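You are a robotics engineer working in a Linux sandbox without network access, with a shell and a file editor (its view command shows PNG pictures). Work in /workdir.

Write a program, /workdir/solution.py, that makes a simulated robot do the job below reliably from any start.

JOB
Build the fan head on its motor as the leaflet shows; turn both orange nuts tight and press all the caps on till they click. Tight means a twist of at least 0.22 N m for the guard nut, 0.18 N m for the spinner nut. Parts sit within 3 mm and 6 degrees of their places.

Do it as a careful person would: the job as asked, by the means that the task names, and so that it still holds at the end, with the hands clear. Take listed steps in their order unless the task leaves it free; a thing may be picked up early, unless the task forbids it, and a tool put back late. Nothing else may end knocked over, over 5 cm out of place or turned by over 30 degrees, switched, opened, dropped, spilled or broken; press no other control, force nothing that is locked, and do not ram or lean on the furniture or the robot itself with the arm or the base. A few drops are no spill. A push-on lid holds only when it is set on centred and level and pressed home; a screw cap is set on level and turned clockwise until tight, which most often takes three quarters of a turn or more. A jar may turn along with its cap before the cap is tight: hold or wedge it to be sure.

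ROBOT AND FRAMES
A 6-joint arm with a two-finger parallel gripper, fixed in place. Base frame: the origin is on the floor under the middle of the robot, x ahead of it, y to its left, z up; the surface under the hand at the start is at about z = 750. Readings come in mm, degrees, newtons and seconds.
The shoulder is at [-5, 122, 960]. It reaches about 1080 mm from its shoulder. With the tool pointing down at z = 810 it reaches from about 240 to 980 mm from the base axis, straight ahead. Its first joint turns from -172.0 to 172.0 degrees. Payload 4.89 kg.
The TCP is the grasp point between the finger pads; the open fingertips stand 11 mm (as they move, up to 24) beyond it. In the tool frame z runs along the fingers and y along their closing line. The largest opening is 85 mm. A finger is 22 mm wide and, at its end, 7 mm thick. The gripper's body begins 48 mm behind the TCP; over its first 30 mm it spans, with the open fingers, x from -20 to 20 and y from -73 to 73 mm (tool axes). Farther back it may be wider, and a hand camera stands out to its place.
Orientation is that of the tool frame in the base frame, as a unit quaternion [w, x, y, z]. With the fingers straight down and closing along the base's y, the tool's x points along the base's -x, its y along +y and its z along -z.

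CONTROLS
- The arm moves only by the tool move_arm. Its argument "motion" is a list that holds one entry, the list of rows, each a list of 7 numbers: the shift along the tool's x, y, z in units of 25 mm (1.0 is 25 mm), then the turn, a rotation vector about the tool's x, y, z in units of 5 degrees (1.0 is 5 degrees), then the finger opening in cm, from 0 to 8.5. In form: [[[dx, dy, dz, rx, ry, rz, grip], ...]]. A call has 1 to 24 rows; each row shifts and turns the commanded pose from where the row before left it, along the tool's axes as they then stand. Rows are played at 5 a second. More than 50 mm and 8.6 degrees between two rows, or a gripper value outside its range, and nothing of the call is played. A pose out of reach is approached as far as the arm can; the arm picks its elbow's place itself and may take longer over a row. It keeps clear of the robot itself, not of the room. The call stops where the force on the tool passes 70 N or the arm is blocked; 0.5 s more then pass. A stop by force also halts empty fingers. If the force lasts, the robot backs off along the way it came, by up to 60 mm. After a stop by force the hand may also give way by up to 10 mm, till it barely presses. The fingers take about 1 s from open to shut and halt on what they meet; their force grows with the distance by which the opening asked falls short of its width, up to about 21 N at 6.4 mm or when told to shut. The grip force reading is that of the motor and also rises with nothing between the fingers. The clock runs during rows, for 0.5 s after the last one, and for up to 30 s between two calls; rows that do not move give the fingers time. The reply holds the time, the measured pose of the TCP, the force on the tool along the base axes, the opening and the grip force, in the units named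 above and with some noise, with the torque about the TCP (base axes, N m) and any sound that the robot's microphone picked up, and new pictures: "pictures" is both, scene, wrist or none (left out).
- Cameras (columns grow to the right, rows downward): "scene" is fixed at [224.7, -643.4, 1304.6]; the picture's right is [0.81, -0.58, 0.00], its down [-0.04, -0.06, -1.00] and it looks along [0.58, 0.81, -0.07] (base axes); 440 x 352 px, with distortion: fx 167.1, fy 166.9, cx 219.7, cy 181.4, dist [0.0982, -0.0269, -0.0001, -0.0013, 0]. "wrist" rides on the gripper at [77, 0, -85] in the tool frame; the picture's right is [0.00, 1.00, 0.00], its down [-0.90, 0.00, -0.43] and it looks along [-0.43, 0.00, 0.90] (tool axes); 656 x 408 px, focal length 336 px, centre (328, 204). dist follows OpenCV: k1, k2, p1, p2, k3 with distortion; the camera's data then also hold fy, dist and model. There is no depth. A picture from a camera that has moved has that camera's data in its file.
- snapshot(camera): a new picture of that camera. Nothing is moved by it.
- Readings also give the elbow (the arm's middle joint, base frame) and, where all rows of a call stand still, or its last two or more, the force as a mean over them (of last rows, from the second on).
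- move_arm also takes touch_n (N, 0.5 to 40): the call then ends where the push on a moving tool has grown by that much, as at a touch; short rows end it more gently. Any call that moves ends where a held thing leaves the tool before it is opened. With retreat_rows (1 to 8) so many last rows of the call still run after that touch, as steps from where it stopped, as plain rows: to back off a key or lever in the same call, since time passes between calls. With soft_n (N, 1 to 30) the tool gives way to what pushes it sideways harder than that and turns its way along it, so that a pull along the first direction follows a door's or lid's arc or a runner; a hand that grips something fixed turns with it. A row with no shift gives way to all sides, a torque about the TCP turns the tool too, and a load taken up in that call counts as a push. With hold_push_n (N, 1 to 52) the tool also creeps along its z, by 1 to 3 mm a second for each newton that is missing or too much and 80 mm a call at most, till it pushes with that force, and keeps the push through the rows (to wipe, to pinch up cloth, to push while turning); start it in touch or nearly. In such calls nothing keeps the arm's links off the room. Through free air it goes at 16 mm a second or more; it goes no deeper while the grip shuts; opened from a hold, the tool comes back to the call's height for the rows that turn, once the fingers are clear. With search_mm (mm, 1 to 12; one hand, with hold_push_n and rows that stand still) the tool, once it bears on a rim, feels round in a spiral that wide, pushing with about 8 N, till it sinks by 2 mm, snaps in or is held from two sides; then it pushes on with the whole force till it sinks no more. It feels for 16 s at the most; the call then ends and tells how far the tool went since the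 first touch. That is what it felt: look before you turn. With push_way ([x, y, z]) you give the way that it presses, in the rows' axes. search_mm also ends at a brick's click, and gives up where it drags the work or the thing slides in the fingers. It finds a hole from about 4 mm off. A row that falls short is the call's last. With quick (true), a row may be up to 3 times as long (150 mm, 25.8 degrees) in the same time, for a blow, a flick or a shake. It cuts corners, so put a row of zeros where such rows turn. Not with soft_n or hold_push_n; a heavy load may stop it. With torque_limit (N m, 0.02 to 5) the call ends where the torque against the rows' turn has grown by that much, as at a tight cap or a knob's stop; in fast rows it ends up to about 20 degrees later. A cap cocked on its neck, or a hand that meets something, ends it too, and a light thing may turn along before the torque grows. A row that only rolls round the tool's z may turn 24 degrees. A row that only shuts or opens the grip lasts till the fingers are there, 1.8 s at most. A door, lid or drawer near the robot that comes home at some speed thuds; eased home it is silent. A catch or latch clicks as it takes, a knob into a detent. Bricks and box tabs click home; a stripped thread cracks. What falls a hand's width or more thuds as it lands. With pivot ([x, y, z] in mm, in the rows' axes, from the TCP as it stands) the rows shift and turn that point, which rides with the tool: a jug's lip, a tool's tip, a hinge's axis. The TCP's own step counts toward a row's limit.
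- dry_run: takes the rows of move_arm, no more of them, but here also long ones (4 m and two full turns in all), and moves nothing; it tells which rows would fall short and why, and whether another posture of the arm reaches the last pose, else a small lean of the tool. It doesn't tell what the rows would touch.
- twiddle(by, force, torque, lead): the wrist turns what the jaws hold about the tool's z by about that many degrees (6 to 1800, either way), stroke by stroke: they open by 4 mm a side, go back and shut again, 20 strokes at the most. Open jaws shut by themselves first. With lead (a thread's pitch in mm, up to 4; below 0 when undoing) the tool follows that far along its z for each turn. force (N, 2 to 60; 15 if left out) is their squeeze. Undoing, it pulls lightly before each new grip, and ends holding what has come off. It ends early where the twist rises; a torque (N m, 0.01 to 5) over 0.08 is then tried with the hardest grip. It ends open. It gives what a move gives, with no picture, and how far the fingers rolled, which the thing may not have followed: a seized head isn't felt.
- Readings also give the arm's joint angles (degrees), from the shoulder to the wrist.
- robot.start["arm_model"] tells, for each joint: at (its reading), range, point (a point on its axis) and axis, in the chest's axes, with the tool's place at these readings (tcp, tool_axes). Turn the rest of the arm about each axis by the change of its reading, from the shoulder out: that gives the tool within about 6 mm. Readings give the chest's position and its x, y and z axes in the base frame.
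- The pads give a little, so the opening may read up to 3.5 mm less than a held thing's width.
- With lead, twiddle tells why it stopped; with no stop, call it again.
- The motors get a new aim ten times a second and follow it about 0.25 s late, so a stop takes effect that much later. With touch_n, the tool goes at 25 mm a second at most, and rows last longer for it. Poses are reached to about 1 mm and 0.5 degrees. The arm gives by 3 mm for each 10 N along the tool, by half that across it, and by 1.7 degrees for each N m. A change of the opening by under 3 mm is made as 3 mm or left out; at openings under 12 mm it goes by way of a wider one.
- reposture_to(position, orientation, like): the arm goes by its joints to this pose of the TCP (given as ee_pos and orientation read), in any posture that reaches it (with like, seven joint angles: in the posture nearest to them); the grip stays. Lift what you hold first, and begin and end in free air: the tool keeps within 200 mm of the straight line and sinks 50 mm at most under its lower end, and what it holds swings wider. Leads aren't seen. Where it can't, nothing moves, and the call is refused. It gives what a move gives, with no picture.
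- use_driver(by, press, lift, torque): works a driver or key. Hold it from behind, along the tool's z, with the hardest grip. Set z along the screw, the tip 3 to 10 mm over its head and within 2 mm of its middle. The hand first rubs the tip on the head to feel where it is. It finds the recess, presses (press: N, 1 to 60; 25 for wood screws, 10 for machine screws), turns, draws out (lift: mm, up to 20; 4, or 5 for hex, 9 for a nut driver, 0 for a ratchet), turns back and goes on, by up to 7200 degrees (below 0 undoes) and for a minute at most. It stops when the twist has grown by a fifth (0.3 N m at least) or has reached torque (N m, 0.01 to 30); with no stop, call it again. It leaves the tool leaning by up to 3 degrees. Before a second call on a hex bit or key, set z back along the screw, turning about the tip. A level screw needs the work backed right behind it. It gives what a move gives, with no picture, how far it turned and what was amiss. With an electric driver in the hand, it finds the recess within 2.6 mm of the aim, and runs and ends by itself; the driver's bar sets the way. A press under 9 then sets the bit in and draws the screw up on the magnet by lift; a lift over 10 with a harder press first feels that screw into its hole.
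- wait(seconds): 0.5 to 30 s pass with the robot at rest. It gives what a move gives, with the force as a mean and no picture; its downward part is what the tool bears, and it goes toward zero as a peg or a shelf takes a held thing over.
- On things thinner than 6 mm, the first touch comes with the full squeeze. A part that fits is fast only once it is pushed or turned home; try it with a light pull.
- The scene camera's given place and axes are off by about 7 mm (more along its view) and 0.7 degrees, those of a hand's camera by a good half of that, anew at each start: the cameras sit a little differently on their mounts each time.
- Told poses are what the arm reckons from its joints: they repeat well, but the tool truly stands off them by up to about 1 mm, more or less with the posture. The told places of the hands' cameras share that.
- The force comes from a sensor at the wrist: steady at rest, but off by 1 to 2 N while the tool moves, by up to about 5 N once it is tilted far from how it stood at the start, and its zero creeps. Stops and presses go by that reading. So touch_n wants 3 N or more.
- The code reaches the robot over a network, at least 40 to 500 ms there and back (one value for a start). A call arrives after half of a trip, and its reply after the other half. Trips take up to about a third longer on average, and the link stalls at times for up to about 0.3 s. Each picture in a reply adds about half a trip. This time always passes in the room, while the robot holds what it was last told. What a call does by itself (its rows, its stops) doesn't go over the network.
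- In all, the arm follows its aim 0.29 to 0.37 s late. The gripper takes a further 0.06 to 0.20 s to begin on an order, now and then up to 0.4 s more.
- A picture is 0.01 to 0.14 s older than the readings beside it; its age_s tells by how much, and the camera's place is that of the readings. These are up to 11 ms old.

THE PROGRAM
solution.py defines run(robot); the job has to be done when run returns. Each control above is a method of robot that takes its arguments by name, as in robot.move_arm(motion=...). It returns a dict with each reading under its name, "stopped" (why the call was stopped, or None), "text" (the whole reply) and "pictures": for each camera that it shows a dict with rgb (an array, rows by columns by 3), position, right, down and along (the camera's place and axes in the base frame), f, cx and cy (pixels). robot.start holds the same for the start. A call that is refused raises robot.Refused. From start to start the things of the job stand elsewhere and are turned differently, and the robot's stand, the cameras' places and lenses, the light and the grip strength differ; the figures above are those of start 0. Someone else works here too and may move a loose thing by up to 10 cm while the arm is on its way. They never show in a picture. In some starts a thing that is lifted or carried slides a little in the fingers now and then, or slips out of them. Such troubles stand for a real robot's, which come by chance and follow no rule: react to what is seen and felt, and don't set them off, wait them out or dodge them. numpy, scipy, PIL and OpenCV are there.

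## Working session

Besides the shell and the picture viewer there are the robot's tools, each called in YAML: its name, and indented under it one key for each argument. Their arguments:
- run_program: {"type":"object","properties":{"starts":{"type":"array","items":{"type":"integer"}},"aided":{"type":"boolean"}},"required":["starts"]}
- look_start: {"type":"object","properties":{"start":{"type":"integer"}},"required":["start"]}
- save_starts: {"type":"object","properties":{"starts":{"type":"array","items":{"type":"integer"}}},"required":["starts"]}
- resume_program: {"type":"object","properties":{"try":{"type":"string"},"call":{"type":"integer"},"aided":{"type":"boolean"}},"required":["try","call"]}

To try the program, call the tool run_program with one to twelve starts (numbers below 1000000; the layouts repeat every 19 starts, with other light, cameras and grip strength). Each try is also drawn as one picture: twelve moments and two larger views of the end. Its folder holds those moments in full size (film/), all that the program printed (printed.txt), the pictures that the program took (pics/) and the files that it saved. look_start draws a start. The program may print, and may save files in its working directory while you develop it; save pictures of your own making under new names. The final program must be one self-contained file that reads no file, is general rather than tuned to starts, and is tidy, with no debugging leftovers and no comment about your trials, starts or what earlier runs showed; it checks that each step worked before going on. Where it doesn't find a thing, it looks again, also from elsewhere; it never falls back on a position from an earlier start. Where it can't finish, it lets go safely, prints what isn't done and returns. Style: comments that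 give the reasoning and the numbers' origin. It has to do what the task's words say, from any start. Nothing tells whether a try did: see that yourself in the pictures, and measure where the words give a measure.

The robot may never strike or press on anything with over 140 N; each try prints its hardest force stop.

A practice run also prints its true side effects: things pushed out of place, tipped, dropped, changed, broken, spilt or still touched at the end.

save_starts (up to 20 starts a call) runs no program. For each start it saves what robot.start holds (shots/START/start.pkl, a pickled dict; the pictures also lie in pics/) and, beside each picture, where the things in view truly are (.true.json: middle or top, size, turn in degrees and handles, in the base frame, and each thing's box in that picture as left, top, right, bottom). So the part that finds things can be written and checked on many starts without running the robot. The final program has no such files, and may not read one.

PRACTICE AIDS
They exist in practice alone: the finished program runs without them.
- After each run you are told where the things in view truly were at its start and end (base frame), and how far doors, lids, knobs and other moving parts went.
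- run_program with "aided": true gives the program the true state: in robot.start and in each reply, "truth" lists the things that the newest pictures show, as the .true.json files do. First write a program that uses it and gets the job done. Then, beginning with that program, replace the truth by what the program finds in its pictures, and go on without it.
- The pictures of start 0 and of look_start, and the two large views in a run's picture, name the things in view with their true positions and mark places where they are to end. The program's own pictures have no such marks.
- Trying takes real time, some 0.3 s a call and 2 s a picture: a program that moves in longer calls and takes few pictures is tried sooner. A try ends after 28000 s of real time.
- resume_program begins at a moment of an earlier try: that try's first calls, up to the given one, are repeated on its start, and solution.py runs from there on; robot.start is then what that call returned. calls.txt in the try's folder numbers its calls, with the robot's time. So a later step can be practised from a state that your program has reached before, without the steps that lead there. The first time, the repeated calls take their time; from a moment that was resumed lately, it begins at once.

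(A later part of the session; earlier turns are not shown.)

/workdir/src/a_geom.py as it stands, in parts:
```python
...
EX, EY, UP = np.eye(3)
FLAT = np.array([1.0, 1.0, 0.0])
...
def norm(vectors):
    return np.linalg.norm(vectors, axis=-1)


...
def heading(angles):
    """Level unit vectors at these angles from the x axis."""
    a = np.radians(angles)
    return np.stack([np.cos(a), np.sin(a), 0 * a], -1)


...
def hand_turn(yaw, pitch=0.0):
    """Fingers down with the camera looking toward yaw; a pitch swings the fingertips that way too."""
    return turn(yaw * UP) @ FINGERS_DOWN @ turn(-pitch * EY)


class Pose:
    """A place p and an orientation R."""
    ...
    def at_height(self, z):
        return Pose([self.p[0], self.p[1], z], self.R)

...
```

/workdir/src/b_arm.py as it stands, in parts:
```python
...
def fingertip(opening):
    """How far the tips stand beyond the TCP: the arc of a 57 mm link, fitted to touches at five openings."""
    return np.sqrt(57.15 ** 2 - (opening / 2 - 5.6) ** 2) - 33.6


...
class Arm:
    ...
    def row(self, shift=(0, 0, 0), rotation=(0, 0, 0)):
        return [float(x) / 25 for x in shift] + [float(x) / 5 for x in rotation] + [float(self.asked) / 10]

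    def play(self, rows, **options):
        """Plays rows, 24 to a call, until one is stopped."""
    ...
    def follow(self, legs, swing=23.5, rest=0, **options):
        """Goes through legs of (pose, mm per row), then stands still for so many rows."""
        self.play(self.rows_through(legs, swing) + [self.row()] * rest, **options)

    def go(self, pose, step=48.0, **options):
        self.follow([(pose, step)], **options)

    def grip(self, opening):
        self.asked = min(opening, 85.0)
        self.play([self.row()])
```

```bash
cd /workdir && cat dev/collect.py && cat dev/meas.py && cat dev/mont.py && cat shots/0/pics/*wrist*.true.json | head -120
```

```text
import pickle,time
def run(robot):
    a=Arm(robot); n=[0]; known={}
    def learn(d):
        for t in d['truth']: known[(t['name'],round(t['centre'][0]/6),round(t['centre'][1]/6))]=t
    learn(robot.start)
    def look(name,pose,zs=0):
        if not reachable(within_reach(pose)): print('skip',name); return
        legs=[(pose,48)]
        if zs:
            legs=([(a.pose.at_height(zs),48)] if a.pose.p[2]<zs-3 else [])+([(pose.at_height(zs),48)] if pose.p[2]<zs-3 else [])+legs
        a.follow(legs,rest=1,pictures='wrist'); n[0]+=1; learn(a.reply)
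        if a.stopped: print(a.stopped)
        g=within_reach(pose)
        if n[0]<8 or norm(a.pose.p-g.p)>2: print(name,(a.pose.p-g.p).round(1),turn_of(g.R.T@a.pose.R).round(1),round(roll(g)),a.reply['joint angles'][6])
        pickle.dump(dict(a.reply),open(f'{name}_{n[0]:02d}.pkl','wb'))
    u,v=heading(-45),heading(45)
    get=lambda nm:[t for t in known.values() if t['name']==nm]
    M=np.array(get('clamp disc')[0]['centre'])*FLAT-155*u+10*v
    a.asked=0
    for uu in (330,110,-110,-330):
        look('survey',Pose(M+uu*u-175*v+1050*UP,hand_turn(45)))
    a.asked=85
    for yaw in (150,60,-30,-120):
        look('cal',Pose(M+935*UP,hand_turn(yaw)),960 if yaw==150 else 0)
    a.asked=0
    a.go(Pose(M+942*UP,hand_turn(-120)),rest=4); a.go(Pose(M+925*UP,hand_turn(-120)),1.5,touch_n=3); print('touch',a.pose.p,a.opening)
    pickle.dump(dict(a.reply),open('touch.pk','wb'))
    last=M
    things=[t for t in known.values() if t['name'] not in ('motor housing','fan head tray','fan head leaflet')]
    vanes=sorted(get('fan vane'),key=lambda t:np.dot(t['centre'],u))
    things=[t for t in things if t not in vanes[1:4]]
    things.sort(key=lambda t:(np.dot(np.array(t['centre'])-M,v)<-120,np.dot(t['centre'],u)*(1 if np.dot(np.array(t['centre'])-M,v)<-120 else -1)))
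    for t in things:
        P=np.array(t['centre'])*FLAT; w=min(85,t['size'][0]+16); top=t['foot_top_z'][1]; nm=t['name'].replace(' ','')
        h=top+22
        if nm=='fanvane': P=P-25*v
        if nm=='rimcap': w=50; h=805
        if nm=='rearguard': h=900
        if nm=='frontguard': h=900
        a.asked=w
        front=(P-M)@v<-120 and (last-M)@v<-120
        zs=830 if front else 960 if ((P-M)@u)*((last-M)@u)<=0 else 870
        look(nm,Pose(P+(h+fingertip(w))*UP,hand_turn(45)),zs); last=P
        if nm=='rimcap' and t['tilt']>30:
            a.asked=85
            for yaw in (150,90,30,-30,-90,-150):
                look('lying',Pose(P-45*heading(yaw)+812*UP,hand_turn(yaw)))
    a.go(a.pose.at_height(900))
    pickle.dump(list(known.values()),open('known.pk','wb'))
    print([(int((t['centre']-M)@u),int((t['centre']-M)@v),t['centre'][2],t['tilt']) for t in get('rim cap')])
import sys; sys.path.insert(0,'/workdir/dev')
from ba import *
def cal(v,x):
    v=dict(v); v['p']=v['p']+v['R']@x[:3]; v['R']=v['R']@Rot.from_rotvec(x[3:6],degrees=True).as_matrix(); return v
def proj(v,P):
    q=(np.asarray(P,float)-v['p'])@v['R']; return q[...,:2]/q[...,2:]*335.9+[327.5,203.5]
def rect(v,o,a,b,ar,br,s=8,grid=10,gamma=1,label=(0,0)):
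    A=np.arange(ar[0],ar[1],1/s);B=np.arange(br[1],br[0],-1/s)
    P=np.array(o,float)+A[None,:,None]*np.array(a)+B[:,None,None]*np.array(b)
    m=proj(v,P).astype(np.float32)
    im=cv2.remap(v['im'][:,:,::-1].copy(),m[...,0],m[...,1],cv2.INTER_CUBIC)
    im=(255*(im/255.)**gamma).astype(np.uint8); ov=im.copy()
    for t in range(int(np.ceil(ar[0]/grid))*grid,int(ar[1]),grid):
        x=int((t-ar[0])*s); cv2.line(ov,(x,0),(x,9999),(255,0,255),1); cv2.putText(im,str(t),(x+1,10),0,.35,(0,255,255)); cv2.putText(ov,str(t),(x+1,10),0,.35,(0,255,255))
    for t in range(int(np.ceil(br[0]/grid))*grid,int(br[1]),grid):
        y=int((br[1]-t)*s); cv2.line(ov,(0,y),(9999,y),(255,0,255),1); cv2.putText(im,str(t),(0,y-1),0,.35,(0,255,255));cv2.putText(ov,str(t),(0,y-1),0,.35,(0,255,255))
    return cv2.addWeighted(im,.7,ov,.3,0)
def side(v,c,ar,br,**k):
    d=np.array(c[:2])-v['p'][:2];d/=np.linalg.norm(d)
    return rect(v,[c[0],c[1],0],[d[1],-d[0],0],[0,0,1],ar,br,**k)
def top(v,c,r,**k):
    return rect(v,c,[.7071,-.7071,0],[.7071,.7071,0],(-r,r),(-r,r),**k)
X0=np.array([.5,3.5,.4,.44,-.1,-.08])
def V(n,run='005_start0',x=X0): return cal(loadv(glob.glob(f'/workdir/runs/{run}/*_{n:02d}.pkl')[0]),x)
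from scipy.ndimage import map_coordinates, gaussian_filter
def edges(v,P,T,k):
    if 'L' not in v: v['L']=cv2.GaussianBlur(np.log(v['im'].astype(np.float32)+12),(0,0),.7)
    a=proj(v,P);t=proj(v,P+T*.1)-a;t/=np.linalg.norm(t,axis=1)[:,None];n=np.c_[t[:,1],-t[:,0]]
    s=np.arange(-k-.5,k+.51,.25)
    q=(a[:,None]+s[None,:,None]*n[:,None]).astype(np.float32)
    I=cv2.remap(v['L'],q[...,0],q[...,1],cv2.INTER_CUBIC)
    g=np.linalg.norm(I[:,4:]-I[:,:-4],axis=2);j=g.argmax(1)
    ok=(g.max(1)>.04)&(j>0)&(j<g.shape[1]-1)&(a[:,0]>5)&(a[:,0]<650)&(a[:,1]>5)&(a[:,1]<402)&((a[:,1]<248)|(abs(a[:,0]-328)<110))
    return ok,a+s[2:-2][j][:,None]*n,n
def circ(c,r,z,a0=0,a1=360,n=72):
    a=np.radians(np.linspace(a0,a1,n,endpoint=False));return np.c_[c[0]+r*np.cos(a),c[1]+r*np.sin(a),z+0*a],np.c_[-np.sin(a),np.cos(a),0*a]
def fit(model,x,Vs,ks=(4,3,2,1.5)):
    x=np.array(x,float)
    for k in ks:
        E=[edges(v,*model(x,v),k) for v in Vs]
        f=lambda y:np.concatenate([((proj(v,model(y,v)[0])-q)*n).sum(1)[ok] for v,(ok,q,n) in zip(Vs,E)])
        s=least_squares(f,x,loss='cauchy',f_scale=.4);x=s.x
    print(x.round(2),len(s.fun),np.median(abs(s.fun)).round(2)); return x
def far(c,v): return np.degrees(np.arctan2(c[1]-v['p'][1],c[0]-v['p'][0]))
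import sys,glob,pickle,cv2,numpy as np
def load(f):
    if f.endswith('.pkl'): return pickle.load(open(f,'rb'))['pictures']['wrist']['rgb'][:,:,::-1].copy()
    return cv2.imread(f)
def mont(files,out,cols=2,scale=1,flip=False,crop=None):
    ims=[]
    for f in files:
        im=load(f)
        if crop: im=im[crop[1]:crop[3],crop[0]:crop[2]]
        if flip: im=im[::-1,::-1]
        im=cv2.resize(im,None,fx=scale,fy=scale,interpolation=cv2.INTER_CUBIC if scale>1 else cv2.INTER_AREA)
        cv2.putText(im,f.split('/')[-1].split('.')[0],(4,14),0,.5,(0,0,255),1); ims.append(im)
    while len(ims)%cols: ims.append(ims[0]*0)
    cv2.imwrite(out,np.vstack([np.hstack(ims[i:i+cols]) for i in range(0,len(ims),cols)]))
if __name__=='__main__':
    import argparse
    p=argparse.ArgumentParser();p.add_argument('f',nargs='+');p.add_argument('-o',default='tmp/m.png');p.add_argument('-c',type=int,default=2);p.add_argument('-s',type=float,default=1);p.add_argument('--flip',action='store_true');p.add_argument('--crop',type=int,nargs=4)
    a=p.parse_args();mont(a.f,a.o,a.c,a.s,a.flip,a.crop)
{"time_s": 0.0, "things": [{"name": "rear guard", "centre": [444.0, 610.0, 784.0], "size": [238.0, 214.0, 52.0], "yaw": -15.0, "tilt": 0, "foot_top_z": [758.0, 810.0], "box": [431, 0, 656, 176]}, {"name": "guard washer", "centre": [608.0, 552.0, 768.0], "size": [50.0, 50.0, 3.0], "yaw": -45.0, "tilt": 0, "foot_top_z": [767.0, 770.0], "box": [436, 184, 474, 218]}, {"name": "drive collar", "centre": [499.0, 442.0, 769.0], "size": [19.0, 19.0, 6.0], "yaw": -45.0, "tilt": 0, "foot_top_z": [766.0, 772.0], "box": [371, 112, 388, 128]}, {"name": "vane hub", "centre": [827.0, 332.0, 766.0], "size": [52.0, 52.0, 16.0], "yaw": -45.0, "tilt": 0, "foot_top_z": [758.0, 774.0], "box": [283, 307, 315, 338]}, {"name":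 "fan vane", "centre": [454.0, 376.0, 775.0], "size": [76.0, 52.0, 22.0], "yaw": 45.0, "tilt": 9, "foot_top_z": [758.0, 793.0], "box": [300, 54, 357, 111]}, {"name": "fan vane", "centre": [504.0, 327.0, 775.0], "size": [76.0, 52.0, 22.0], "yaw": 45.0, "tilt": 9, "foot_top_z": [758.0, 793.0], "box": [258, 101, 314, 151]}, {"name": "fan vane", "centre": [553.0, 277.0, 775.0], "size": [76.0, 52.0, 22.0], "yaw": 45.0, "tilt": 9, "foot_top_z": [758.0, 793.0], "box": [221, 143, 276, 187]}, {"name": "fan vane", "centre": [603.0, 228.0, 775.0], "size": [76.0, 52.0, 22.0], "yaw": 45.0, "tilt": 9, "foot_top_z": [758.0, 793.0], "box": [188, 180, 242, 219]}, {"name": "fan vane", "centre": [652.0, 178.0, 775.0], "size": [76.0, 52.0, 22.0], "yaw": 45.0, "tilt": 9, "foot_top_z": [758.0, 793.0], "box": [157, 215, 211, 249]}, {"name": "clamp disc", "centre": [771.0, 276.0, 769.0], "size": [52.0, 52.0, 5.0], "yaw": -45.0, "tilt": 0, "foot_top_z": [767.0, 772.0], "box": [245, 282, 279, 310]}, {"name": "front guard", "centre": [885.0, 168.0, 786.0], "size": [236.0, 207.0, 57.0], "yaw": -15.0, "tilt": 0, "foot_top_z": [758.0, 815.0], "box": [174, 292, 271, 394]}, {"name": "guard nut", "centre": [548.0, 491.0, 765.0], "size": [50.0, 50.0, 14.0], "yaw": -45.0, "tilt": 0, "foot_top_z": [758.0, 772.0], "box": [395, 138, 436, 178]}, {"name": "spinner nut", "centre": [719.0, 224.0, 769.0], "size": [30.0, 30.0, 22.0], "yaw": -45.0, "tilt": 0, "foot_top_z": [758.0, 780.0], "box": [214, 257, 236, 279]}, {"name": "rim cap", "centre": [637.0, 101.0, 757.0], "size": [14.0, 14.0, 14.0], "yaw": 23.0, "tilt": 0, "foot_top_z": [750.0, 764.0], "box": [126, 210, 140, 223]}, {"name": "rim cap", "centre": [707.0, 69.0, 765.0], "size": [14.0, 14.0, 14.0], "yaw": -77.0, "tilt": 0, "foot_top_z": [758.0, 772.0], "box":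 [114, 255, 127, 267]}, {"name": "rim cap", "centre": [765.0, 65.0, 765.0], "size": [14.0, 14.0, 14.0], "yaw": -45.0, "tilt": 0, "foot_top_z": [758.0, 772.0], "box": [121, 286, 134, 297]}]}
```

```bash
cd /workdir && ls runs/011_start5 | head -60 && python3 dev/mont.py runs/011_start5/survey_0*.pkl runs/011_start9/survey_0*.pkl -o tmp/m.png -c 2 -s 1
```

```text
cal_05.pkl
cal_06.pkl
cal_07.pkl
cal_08.pkl
calls.txt
clampdisc_11.pkl
drivecollar_15.pkl
fanvane_25.pkl
fanvane_26.pkl
film
film.png
frontguard_09.pkl
guardnut_14.pkl
guardwasher_13.pkl
hubcap_30.pkl
known.pk
lying_20.pkl
lying_21.pkl
lying_22.pkl
lying_23.pkl
lying_24.pkl
pics
printed.txt
rearguard_16.pkl
rimcap_17.pkl
rimcap_18.pkl
rimcap_19.pkl
rimcap_27.pkl
rimcap_28.pkl
rimcap_29.pkl
solution.py
spinnernut_12.pkl
survey_01.pkl
survey_02.pkl
survey_03.pkl
survey_04.pkl
touch.pk
vanehub_10.pkl
```

View /workdir/tmp/m.png

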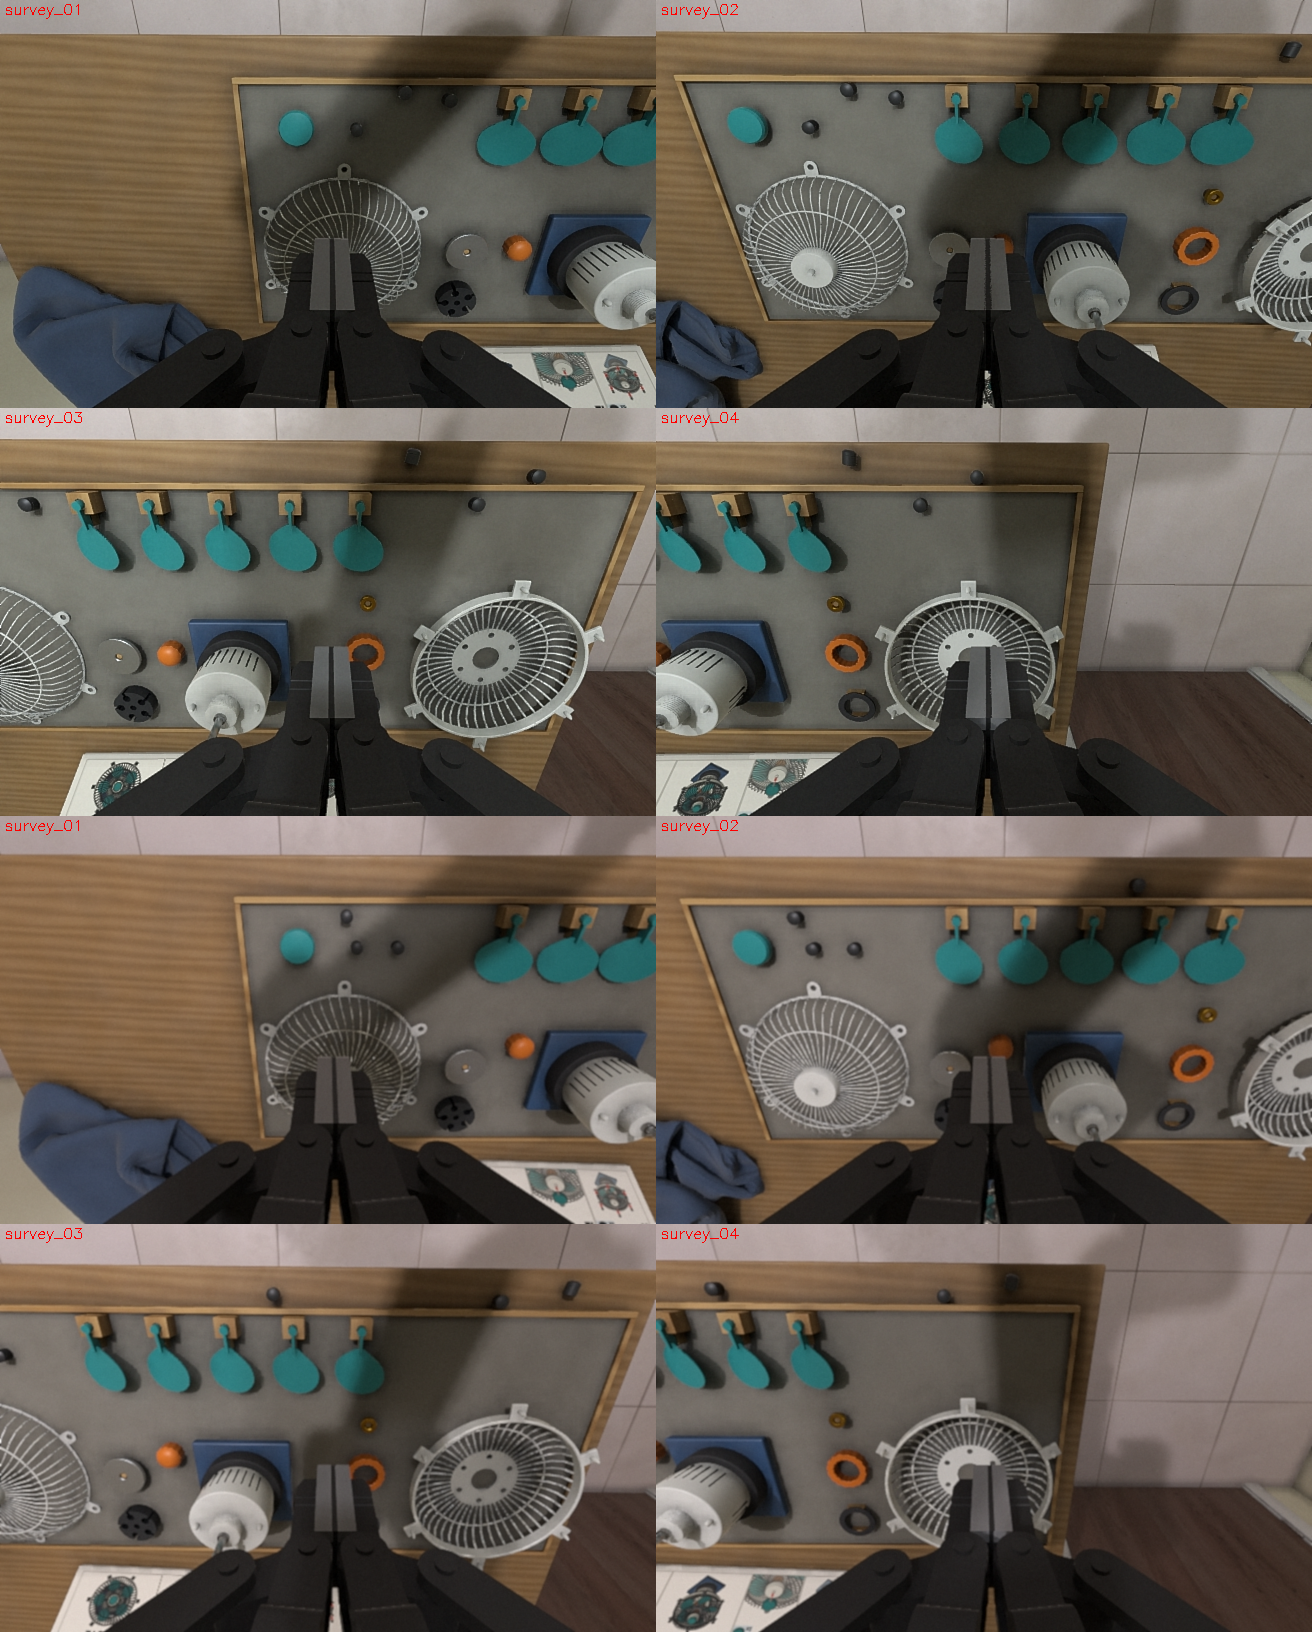

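```bash
cd /workdir && python3 dev/mont.py runs/011_start5/cal_0[56].pkl runs/011_start5/{frontguard,vanehub,clampdisc,spinnernut,guardwasher,guardnut,drivecollar,rearguard}*.pkl runs/011_start5/rimcap_1[89].pkl runs/011_start5/lying_2[0-3].pkl runs/011_start5/fanvane_25.pkl runs/011_start5/hubcap*.pkl -o tmp/m.png -c 3 -s 0.75
```

```text
(no output)
```

View /workdir/tmp/m.png

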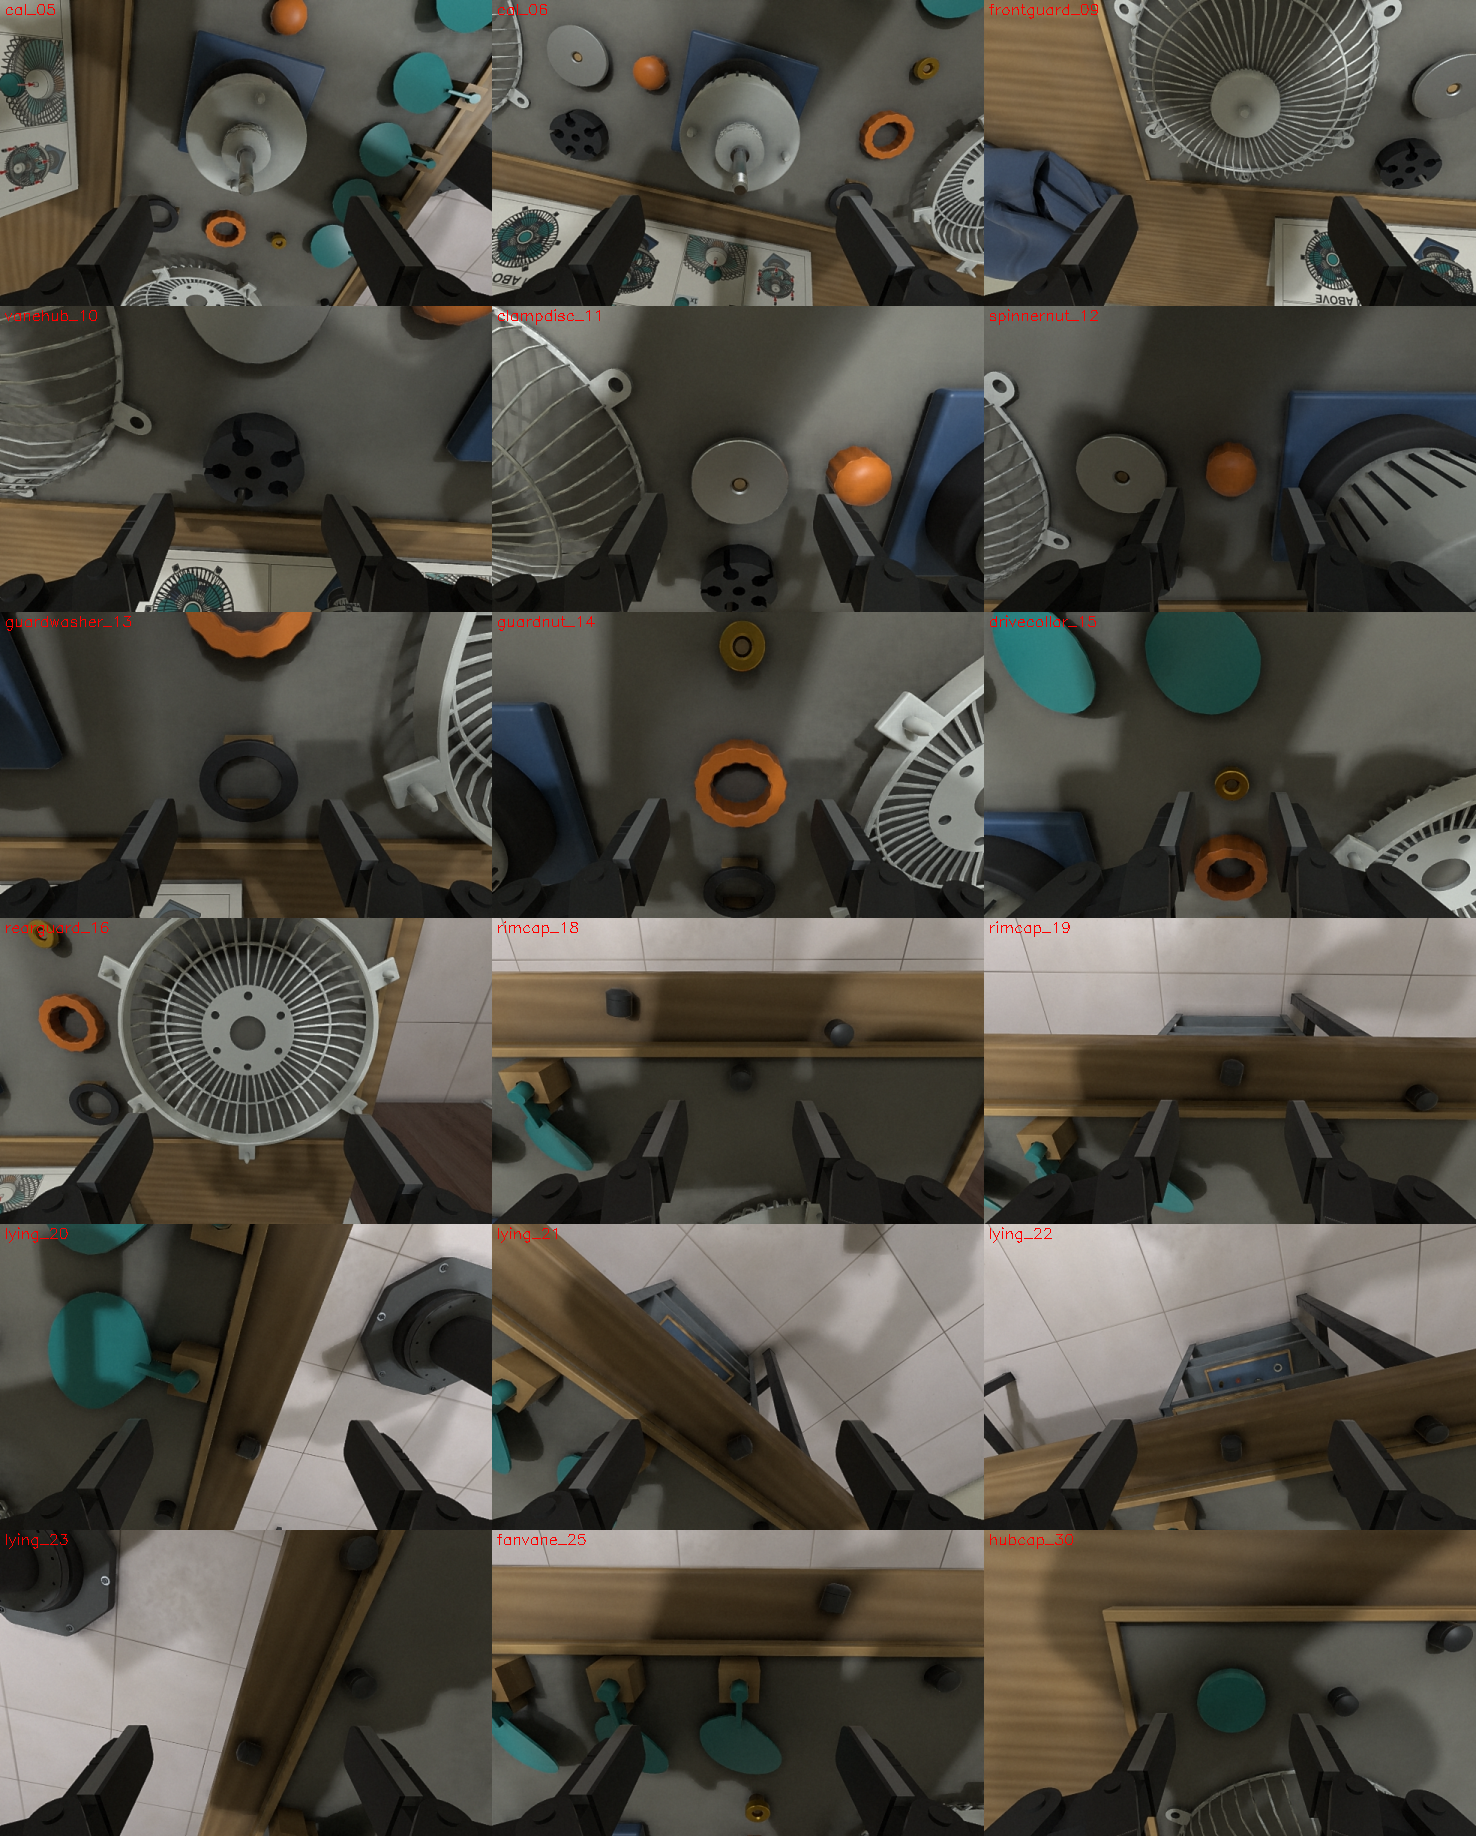

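```bash
cd /workdir && cat > dev/lib1.py <<'EOF'
import pickle
U,Vv=heading(-45),heading(45)
class X(Arm):
    def __init__(s,robot):
        s.known={}; s.n=0; s.all=[]
        super().__init__(robot); s.asked=85 if s.opening>84 else s.opening
    def note(s,r):
        super().note(r)
        if r.get('truth') and r.get('pictures'):
            s.all=r['truth']
            for t in r['truth']: s.known[t['name']]=t
    def say(s,tag,full=False):
        r=s.reply; keys=('clock','ee_pos','orientation','force','ft_torque','opening','grasp_force','joint angles','elbow','chest','picture','truth')
        extra=[l for l in r['text'].split('\n') if l.strip() and not l.strip().startswith(keys)]
        print(tag,'t',r['clock'],s.pose.p.round(1),'F',r['force'],'T',r['ft_torque'],'w',s.opening,'|',' / '.join(extra)[:420])
    def look(s,tag,pose=None,step=48):
        if pose is None: s.play([s.row()],pictures='wrist')
        else: s.go(pose,step,rest=1,pictures='wrist')
        s.n+=1; pickle.dump(dict(s.reply),open(f'{s.n:02d}_{tag}.pkl','wb'))
    def c(s,name): return np.array(s.known[name]['centre'])
    def tr(s,name):
        t=s.known[name]; print('   ',name,t['centre'],'yaw',t['yaw'],'tilt',t['tilt'],t['foot_top_z'])
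    def over(s,pose,z=990,step=48,down=30,**k):
        s.follow([(s.pose.at_height(max(z,s.pose.p[2])),step),(pose.at_height(max(z,pose.p[2])),step),(pose,down)],**k)
    def exact(s,pose,tol=.3):
        for i in range(3):
            e=pose.p-s.pose.p
            if norm(e[:2])<tol: break
            s.play([s.row(s.pose.R.T@(e*FLAT))])
    def down(s,z,step=2,touch=3,**k):
        s.go(s.pose.at_height(z),step,touch_n=touch,**k)
EOF
cat > dev/expA.py <<'EOF'
def run(robot):
    a=X(robot)
    M=a.c('clamp disc')*FLAT-155*U+10*Vv
    a.look('motor',Pose(M+1000*UP,hand_turn(45))); a.tr('motor housing'); M=a.c('motor housing')*FLAT
    G=a.c('rear guard')*FLAT; gy=a.known['rear guard']['yaw']; print(M,G,gy)
    ang=gy+60*round((-135-gy)/60)
    a.asked=45
    g=Pose(G+108.7*heading(ang)+(786+fingertip(21))*UP,hand_turn(ang+90))
    a.over(g+30*UP); a.look('pre'); a.go(g,10); a.grip(0); a.say('grip')
    a.look('lift',a.pose+30*UP,8); a.tr('rear guard')
    a.go(a.pose.at_height(g.p[2]+165),15)
    # the pins lie along u, so a tab goes to -105 or -165
    ang2=-105
    h=Pose(M+108.7*heading(ang2)+(g.p[2]+165)*UP,hand_turn(ang2+90))
    a.go(h,20,swing=5); a.look('above'); a.tr('rear guard'); a.say('above')
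    a.look('above',a.pose+(M-a.c('rear guard'))*FLAT); a.tr('rear guard')
    a.look('near',a.pose.at_height(g.p[2]+116),8); a.tr('rear guard')
    a.down(g.p[2]+88,1.5,3); a.say('down'); a.look('down'); a.tr('rear guard')
    if a.known['rear guard']['foot_top_z'][0]>849:
        a.play([a.row()]*5,hold_push_n=4,search_mm=4); a.say('search'); a.look('searched'); a.tr('rear guard')
    a.grip(40); a.look('rel',a.pose+40*UP,10); a.tr('rear guard'); a.say('rel')
EOF
cat src/a_geom.py src/b_arm.py dev/lib1.py dev/expA.py > solution.py
```

```text
(no output)
```

run_program:
  starts: [0,19,38]
  aided: true

```text
start 0: the program ran to its end; ended at 34 s after 15 calls; force stops 0; side effects: none; picture: runs/012_start0/film.png
truly, at the start (base frame, mm): rear guard middle [444.0, 610.0, 784.0], turned -15.0 degrees; guard washer middle [608.0, 552.0, 768.0], turned -45.0 degrees; drive collar middle [499.0, 442.0, 769.0], turned -45.0 degrees; vane hub middle [827.0, 332.0, 766.0], turned -45.0 degrees; fan vane middle [454.0, 376.0, 775.0], turned 45.0 degrees; fan vane middle [504.0, 327.0, 775.0], turned 45.0 degrees; fan vane middle [553.0, 277.0, 775.0], turned 45.0 degrees; fan vane middle [603.0, 228.0, 775.0], turned 45.0 degrees; fan vane middle [652.0, 178.0, 775.0], turned 45.0 degrees; clamp disc middle [771.0, 276.0, 769.0], turned -45.0 degrees; front guard middle [885.0, 168.0, 786.0], turned -15.0 degrees; guard nut middle [548.0, 491.0, 765.0], turned -45.0 degrees; spinner nut middle [719.0, 224.0, 769.0], turned -45.0 degrees; rim cap middle [637.0, 101.0, 757.0], turned 23.0 degrees; rim cap middle [707.0, 69.0, 765.0], turned -77.0 degrees; rim cap middle [765.0, 65.0, 765.0], turned -45.0 degrees
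truly, at the end (base frame, mm): rear guard middle [669.0, 393.0, 874.0], turned 15.0 degrees; guard washer middle [608.0, 552.0, 768.0], turned -45.0 degrees; vane hub middle [827.0, 332.0, 766.0], turned -45.0 degrees; fan vane middle [454.0, 376.0, 775.0], turned 45.0 degrees; fan vane middle [504.0, 327.0, 775.0], turned 45.0 degrees; fan vane middle [553.0, 277.0, 775.0], turned 45.0 degrees; fan vane middle [603.0, 228.0, 775.0], turned 45.0 degrees; fan vane middle [652.0, 178.0, 775.0], turned 45.0 degrees; clamp disc middle [771.0, 276.0, 769.0], turned -45.0 degrees; front guard middle [885.0, 168.0, 786.0], turned -15.0 degrees; guard nut middle [548.0, 491.0, 765.0], turned -45.0 degrees; spinner nut middle [719.0, 224.0, 769.0], turned -45.0 degrees; rim cap middle [637.0, 101.0, 757.0], turned 23.0 degrees; rim cap middle [707.0, 69.0, 765.0], turned -77.0 degrees; rim cap middle [765.0, 65.0, 765.0], turned -45.0 degrees; hub cap middle [810.0, 18.0, 769.0], turned -45.0 degrees
    motor housing [668.0, 392.0, 833.0] yaw -45.0 tilt 0 [758.0, 908.0]
[668. 392.   0.] [444. 610.   0.] -15.0
grip t 11.7 [367.3 532.9 809.9] F [0.0, -0.5, 0.6] T [0.02, 0.06, -0.02] w 21.5 | mean force: [-0.03, -0.39, 0.39] / joints allow a turn about the tool's z of: [80.0, -260.0]
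    rear guard [444.0, 609.0, 813.0] yaw -15.0 tilt 0 [787.0, 840.0]
    rear guard [668.0, 390.0, 940.0] yaw 15.0 tilt 4 [902.0, 978.0]
above t 21.9 [640.6 287.3 975.6] F [0.4, 0.5, -0.8] T [-0.2, 0.09, -0.05] w 21.5 | mean force: [0.21, 0.6, -0.59] / joints allow a turn about the tool's z of: [140.0, -200.0]
    rear guard [668.0, 392.0, 940.0] yaw 15.0 tilt 4 [902.0, 978.0]
    rear guard [669.0, 393.0, 891.0] yaw 15.0 tilt 4 [854.0, 928.0]
down t 29.5 [640.4 289.1 904.5] F [0.1, -0.2, -0.9] T [-0.11, 0.05, -0.01] w 21.5 | joints allow a turn about the tool's z of: [140.0, -200.0] / stopped in row 16: the force on the tool changed by as much as was asked; the commanded pose now lies on the row's line, as far along as the tool got
    rear guard [669.0, 393.0, 875.0] yaw 15.0 tilt 1 [846.0, 904.0]
    rear guard [669.0, 393.0, 874.0] yaw 15.0 tilt 0 [848.0, 900.0]
rel t 33.7 [640.2 289.2 945. ] F [0.2, 0.2, -0.4] T [-0.06, 0.02, -0.03] w 40.0 | joints allow a turn about the tool's z of: [140.0, -200.0]

start 19: the program ran to its end; ended at 43 s after 15 calls; force stops 0; side effects: none; picture: runs/012_start19/film.png
truly, at the start (base frame, mm): rear guard middle [444.0, 610.0, 784.0], turned -15.0 degrees; guard washer middle [608.0, 552.0, 768.0], turned -45.0 degrees; drive collar middle [499.0, 442.0, 769.0], turned -45.0 degrees; vane hub middle [827.0, 332.0, 766.0], turned -45.0 degrees; fan vane middle [454.0, 376.0, 775.0], turned 45.0 degrees; fan vane middle [504.0, 327.0, 775.0], turned 45.0 degrees; fan vane middle [553.0, 277.0, 775.0], turned 45.0 degrees; fan vane middle [603.0, 228.0, 775.0], turned 45.0 degrees; fan vane middle [652.0, 178.0, 775.0], turned 45.0 degrees; clamp disc middle [771.0, 276.0, 769.0], turned -45.0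 degrees; front guard middle [885.0, 168.0, 786.0], turned -15.0 degrees; guard nut middle [548.0, 491.0, 765.0], turned -45.0 degrees; spinner nut middle [719.0, 224.0, 769.0], turned -45.0 degrees; rim cap middle [363.0, 431.0, 765.0], turned -96.0 degrees; rim cap middle [261.0, 479.0, 757.0], turned -28.0 degrees; rim cap middle [324.0, 413.0, 757.0], turned 141.0 degrees
truly, at the end (base frame, mm): rear guard middle [668.0, 393.0, 874.0], turned 16.0 degrees; guard washer middle [608.0, 552.0, 768.0], turned -45.0 degrees; vane hub middle [827.0, 332.0, 766.0], turned -45.0 degrees; fan vane middle [454.0, 376.0, 775.0], turned 45.0 degrees; fan vane middle [504.0, 327.0, 775.0], turned 45.0 degrees; fan vane middle [553.0, 277.0, 775.0], turned 45.0 degrees; fan vane middle [603.0, 228.0, 775.0], turned 45.0 degrees; fan vane middle [652.0, 178.0, 775.0], turned 45.0 degrees; clamp disc middle [771.0, 276.0, 769.0], turned -45.0 degrees; front guard middle [885.0, 168.0, 786.0], turned -15.0 degrees; guard nut middle [548.0, 491.0, 765.0], turned -45.0 degrees; spinner nut middle [719.0, 224.0, 769.0], turned -45.0 degrees; rim cap middle [637.0, 101.0, 757.0], turned 23.0 degrees; rim cap middle [707.0, 69.0, 765.0], turned -77.0 degrees; rim cap middle [765.0, 65.0, 765.0], turned -45.0 degrees; hub cap middle [810.0, 18.0, 769.0], turned -45.0 degrees
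    motor housing [668.0, 392.0, 833.0] yaw -45.0 tilt 0 [758.0, 908.0]
[668. 392.   0.] [444. 610.   0.] -15.0
grip t 15.2 [367.  533.8 809.1] F [0.0, -0.3, 0.9] T [0.03, -0.08, -0.05] w 21.6 | mean force: [0.08, -0.22, 0.68] / joints allow a turn about the tool's z of: [80.0, -260.0]
    rear guard [444.0, 610.0, 813.0] yaw -15.0 tilt 0 [787.0, 840.0]
    rear guard [667.0, 391.0, 940.0] yaw 15.0 tilt 4 [904.0, 976.0]
above t 27.6 [639.9 287.4 973. ] F [-0.2, 0.4, -1.1] T [-0.14, 0.01, -0.01] w 21.6 | mean force: [-0.26, 0.31, -0.68] / joints allow a turn about the tool's z of: [140.0, -200.0]
    rear guard [668.0, 393.0, 940.0] yaw 15.0 tilt 4 [904.0, 977.0]
    rear guard [668.0, 393.0, 892.0] yaw 15.0 tilt 4 [855.0, 928.0]
down t 36.9 [641.3 288.7 905.9] F [0.3, 0.6, -0.4] T [-0.15, 0.08, 0.01] w 21.6 | joints allow a turn about the tool's z of: [140.0, -200.0] / stopped in row 16: the force on the tool changed by as much as was asked; the commanded pose now lies on the row's line, as far along as the tool got
    rear guard [669.0, 393.0, 875.0] yaw 16.0 tilt 2 [844.0, 907.0]
    rear guard [668.0, 393.0, 874.0] yaw 16.0 tilt 0 [848.0, 900.0]
rel t 42.3 [640.7 288.9 946.5] F [-0.3, 0.0, -0.3] T [0.01, -0.04, 0.0] w 40.8 | joints allow a turn about the tool's z of: [140.0, -200.0]

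start 38: the program ran to its end; ended at 33 s after 15 calls; force stops 0; side effects: none; picture: runs/012_start38/film.png
truly, at the start (base frame, mm): rear guard middle [444.0, 610.0, 784.0], turned -15.0 degrees; guard washer middle [608.0, 552.0, 768.0], turned -45.0 degrees; drive collar middle [499.0, 442.0, 769.0], turned -45.0 degrees; vane hub middle [827.0, 332.0, 766.0], turned -45.0 degrees; fan vane middle [454.0, 376.0, 775.0], turned 45.0 degrees; fan vane middle [504.0, 327.0, 775.0], turned 45.0 degrees; fan vane middle [553.0, 277.0, 775.0], turned 45.0 degrees; fan vane middle [603.0, 228.0, 775.0], turned 45.0 degrees; fan vane middle [652.0, 178.0, 775.0], turned 45.0 degrees; clamp disc middle [771.0, 276.0, 769.0], turned -45.0 degrees; front guard middle [885.0, 168.0, 786.0], turned -15.0 degrees; guard nut middle [548.0, 491.0, 765.0], turned -45.0 degrees; spinner nut middle [719.0, 224.0, 769.0], turned -45.0 degrees; rim cap middle [637.0, 101.0, 757.0], turned 23.0 degrees; rim cap middle [363.0, 431.0, 765.0], turned -96.0 degrees; rim cap middle [261.0, 479.0, 757.0], turned -28.0 degrees
truly, at the end (base frame, mm): rear guard middle [669.0, 392.0, 874.0], turned 15.0 degrees; guard washer middle [608.0, 552.0, 768.0], turned -45.0 degrees; vane hub middle [827.0, 332.0, 766.0], turned -45.0 degrees; fan vane middle [454.0, 376.0, 775.0], turned 45.0 degrees; fan vane middle [504.0, 327.0, 775.0], turned 45.0 degrees; fan vane middle [553.0, 277.0, 775.0], turned 45.0 degrees; fan vane middle [603.0, 228.0, 775.0], turned 45.0 degrees; fan vane middle [652.0, 178.0, 775.0], turned 45.0 degrees; clamp disc middle [771.0, 276.0, 769.0], turned -45.0 degrees; front guard middle [885.0, 168.0, 786.0], turned -15.0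 degrees; guard nut middle [548.0, 491.0, 765.0], turned -45.0 degrees; spinner nut middle [719.0, 224.0, 769.0], turned -45.0 degrees; rim cap middle [637.0, 101.0, 757.0], turned 23.0 degrees; rim cap middle [707.0, 69.0, 765.0], turned -77.0 degrees; rim cap middle [765.0, 65.0, 765.0], turned -45.0 degrees; hub cap middle [810.0, 18.0, 769.0], turned -45.0 degrees
    motor housing [668.0, 392.0, 833.0] yaw -45.0 tilt 0 [758.0, 908.0]
[668. 392.   0.] [444. 610.   0.] -15.0
grip t 11.6 [367.2 533.5 809.4] F [0.1, 0.2, 0.6] T [0.0, 0.0, 0.01] w 21.6 | mean force: [0.22, 0.11, 0.29] / joints allow a turn about the tool's z of: [80.0, -260.0]
    rear guard [444.0, 609.0, 814.0] yaw -15.0 tilt 0 [787.0, 841.0]
    rear guard [667.0, 391.0, 950.0] yaw 15.0 tilt 0 [923.0, 976.0]
above t 21.4 [639.5 286.9 975.3] F [0.1, 0.1, -0.7] T [-0.11, 0.05, -0.01] w 21.6 | mean force: [-0.02, 0.13, -0.84] / joints allow a turn about the tool's z of: [140.0, -200.0]
    rear guard [668.0, 392.0, 950.0] yaw 15.0 tilt 0 [923.0, 976.0]
    rear guard [669.0, 392.0, 900.0] yaw 15.0 tilt 0 [873.0, 926.0]
down t 29.6 [640.8 288.  899.2] F [0.1, 0.0, 0.6] T [-0.08, -0.01, 0.01] w 21.6 | joints allow a turn about the tool's z of: [140.0, -200.0] / stopped in row 19: the force on the tool changed by as much as was asked; the commanded pose now lies on the row's line, as far along as the tool got
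    rear guard [669.0, 392.0, 874.0] yaw 15.0 tilt 0 [848.0, 901.0]
    rear guard [669.0, 392.0, 874.0] yaw 15.0 tilt 0 [848.0, 900.0]
rel t 33.4 [640.5 288.  939.2] F [0.0, 0.1, -0.3] T [-0.01, 0.0, -0.01] w 40.5 | joints allow a turn about the tool's z of: [140.0, -200.0]
```

```bash
cd /workdir && cat > dev/expB.py <<'EOF'
def move(a,M,name,w,tipz,bottom,seat,yaw=45,yaw2=45,clear=14,ent=None):
    P=a.c(name)*FLAT; a.asked=min(85,w+clear)
    g=Pose(P+(tipz+fingertip(w))*UP,hand_turn(yaw))
    a.over(g+25*UP,950); a.look('pre'); a.go(g,10); a.grip(0); a.say(name+' grip')
    dz=g.p[2]-bottom
    a.follow([(g+15*UP,8),(g.at_height(945),30),(Pose(M+945*UP,hand_turn(yaw2)),30),(Pose(M+(914+dz)*UP,hand_turn(yaw2)),10)]); a.look('above'); a.tr(name)
    a.exact(a.pose+(M-a.c(name))*FLAT)
    if ent: a.go(a.pose.at_height(ent+dz),10)
    a.down(seat+dz-3,2,3); a.say('down'); a.look('down'); a.tr(name)
    return dz
def run(robot):
    a=X(robot); M=np.array([668.5,392.4,0])
    a.look('all',Pose(M-150*Vv+1100*UP,hand_turn(45)))
    dz=move(a,M,'guard washer',50,765.5,767,851,45,-45,ent=872)
    a.grip(60); a.look('rel',a.pose+40*UP,10); a.tr('guard washer')
    dz=move(a,M,'guard nut',49,764,758,854,135,135,ent=872)
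    for i in range(2):
        a.note(robot.twiddle(by=1800,torque=.35,lead=3)); a.say('twiddle'); a.look('tw'); a.tr('guard nut'); a.tr('motor housing'); a.asked=a.opening
    a.grip(62); a.look('rel',a.pose+40*UP,10); a.tr('guard nut')
    dz=move(a,M,'drive collar',19,765.5,766,870)
    a.grip(30); a.look('rel',a.pose+50*UP,10); a.tr('drive collar')
    dz=move(a,M,'vane hub',52,763,758,876)
    a.grip(62); a.look('rel',a.pose+40*UP,10); a.tr('vane hub')
EOF
cat src/a_geom.py src/b_arm.py dev/lib1.py dev/expB.py > solution.py
```

```text
(no output)
```

resume_program:
  try: "012_start0"
  call: 15
  aided: true

```text
start 0: the program ran to its end; ended at 278 s after 58 calls; force stops 0; side effects: none; picture: runs/013_start0/film.png
truly, at the start (base frame, mm): rear guard middle [444.0, 610.0, 784.0], turned -15.0 degrees; guard washer middle [608.0, 552.0, 768.0], turned -45.0 degrees; drive collar middle [499.0, 442.0, 769.0], turned -45.0 degrees; vane hub middle [827.0, 332.0, 766.0], turned -45.0 degrees; fan vane middle [454.0, 376.0, 775.0], turned 45.0 degrees; fan vane middle [504.0, 327.0, 775.0], turned 45.0 degrees; fan vane middle [553.0, 277.0, 775.0], turned 45.0 degrees; fan vane middle [603.0, 228.0, 775.0], turned 45.0 degrees; fan vane middle [652.0, 178.0, 775.0], turned 45.0 degrees; clamp disc middle [771.0, 276.0, 769.0], turned -45.0 degrees; front guard middle [885.0, 168.0, 786.0], turned -15.0 degrees; guard nut middle [548.0, 491.0, 765.0], turned -45.0 degrees; spinner nut middle [719.0, 224.0, 769.0], turned -45.0 degrees; rim cap middle [637.0, 101.0, 757.0], turned 23.0 degrees; rim cap middle [707.0, 69.0, 765.0], turned -77.0 degrees; rim cap middle [765.0, 65.0, 765.0], turned -45.0 degrees
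truly, at the end (base frame, mm): rear guard middle [669.0, 393.0, 874.0], turned 15.0 degrees; guard washer middle [668.0, 393.0, 852.0], turned -135.0 degrees; vane hub middle [669.0, 393.0, 884.0], turned -45.0 degrees; fan vane middle [453.0, 377.0, 773.0], turned 45.0 degrees; fan vane middle [502.0, 328.0, 773.0], turned 45.0 degrees; fan vane middle [552.0, 278.0, 773.0], turned 45.0 degrees; fan vane middle [602.0, 229.0, 773.0], turned 45.0 degrees; fan vane middle [651.0, 179.0, 773.0], turned 45.0 degrees; clamp disc middle [771.0, 276.0, 769.0], turned -45.0 degrees; front guard middle [885.0, 168.0, 786.0], turned -15.0 degrees; guard nut middle [668.0, 392.0, 861.0], turned 57.0 degrees; spinner nut middle [719.0, 224.0, 769.0], turned -45.0 degrees; hub cap middle [810.0, 18.0, 769.0], turned -45.0 degrees; motor housing middle [668.0, 392.0, 833.0], turned -45.0 degrees; fan head tray middle [636.0, 361.0, 764.0], turned -45.0 degrees; fan head leaflet middle [970.0, 457.0, 883.0], turned -45.0 degrees
 a turn about the tool's z of: [270.0, -70.0]
    guard nut [669.0, 393.0, 920.0] yaw -45.0 tilt 0 [913.0, 927.0]
down t 82.2 [668.3 391.7 887.6] F [0.6, 0.2, 0.8] T [-0.01, 0.05, -0.02] w 49.9 | joints allow a turn about the tool's z of: [280.0, -60.0] / stopped in row 8: the force on the tool changed by as much as was asked; the commanded pose now lies on the row's line, as far along as the tool got
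    guard nut [668.0, 392.0, 868.0] yaw -45.0 tilt 0 [861.0, 875.0]
twiddle t 151.2 [667.5 392.3 884.9] F [0.8, -0.4, 0.2] T [0.05, 0.11, 0.0] w 73.9 | mean force: [0.7, -0.32, 0.0] / fingers rolled: 1160.0 / strokes: 7
    guard nut [668.0, 392.0, 864.0] yaw -124.0 tilt 0 [857.0, 871.0]
    motor housing [668.0, 392.0, 833.0] yaw -45.0 tilt 0 [758.0, 908.0]
twiddle t 219.9 [667.8 392.6 882.5] F [0.5, -0.2, -0.3] T [0.02, 0.1, -0.01] w 73.9 | mean force: [0.85, -0.11, -0.22] / fingers rolled: 900.0 / strokes: 6
    guard nut [668.0, 392.0, 861.0] yaw 57.0 tilt 0 [854.0, 868.0]
    motor housing [668.0, 392.0, 833.0] yaw -45.0 tilt 0 [758.0, 908.0]
    guard nut [668.0, 392.0, 861.0] yaw 57.0 tilt 0 [854.0, 868.0]
drive collar grip t 233.1 [499.7 442.3 788.8] F [0.1, 0.6, 0.0] T [-0.02, 0.08, -0.02] w 18.8 | mean force: [0.3, 0.38, -0.08] / joints allow a turn about the tool's z of: [180.0, -160.0]
    drive collar [668.0, 392.0, 918.0] yaw -46.0 tilt 0 [915.0, 921.0]
down t 248.2 [669.3 393.6 892.6] F [0.4, 0.0, 0.3] T [0.01, 0.06, -0.01] w 18.8 | joints allow a turn about the tool's z of: [190.0, -150.0] / stopped in row 1: the force on the tool changed by as much as was asked; the commanded pose now lies on the row's line, as far along as the tool got
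    drive collar [669.0, 392.0, 873.0] yaw -46.0 tilt 0 [870.0, 876.0]
    drive collar [669.0, 392.0, 873.0] yaw -46.0 tilt 0 [870.0, 876.0]
vane hub grip t 260.4 [827.5 332.5 782.5] F [0.5, -0.1, -0.1] T [0.01, 0.07, 0.0] w 51.6 | mean force: [0.54, -0.15, -0.01] / joints allow a turn about the tool's z of: [200.0, -140.0]
    vane hub [666.0, 391.0, 921.0] yaw -45.0 tilt 1 [913.0, 929.0]
down t 273.4 [668.8 393.  901. ] F [0.8, 0.1, -0.2] T [-0.01, 0.11, 0.0] w 51.6 | joints allow a turn about the tool's z of: [190.0, -150.0] / stopped in row 20: the force on the tool changed by as much as was asked; the commanded pose now lies on the row's line, as far along as the tool got
    vane hub [669.0, 393.0, 884.0] yaw -45.0 tilt 1 [876.0, 892.0]
    vane hub [669.0, 393.0, 884.0] yaw -45.0 tilt 0 [876.0, 892.0]
```

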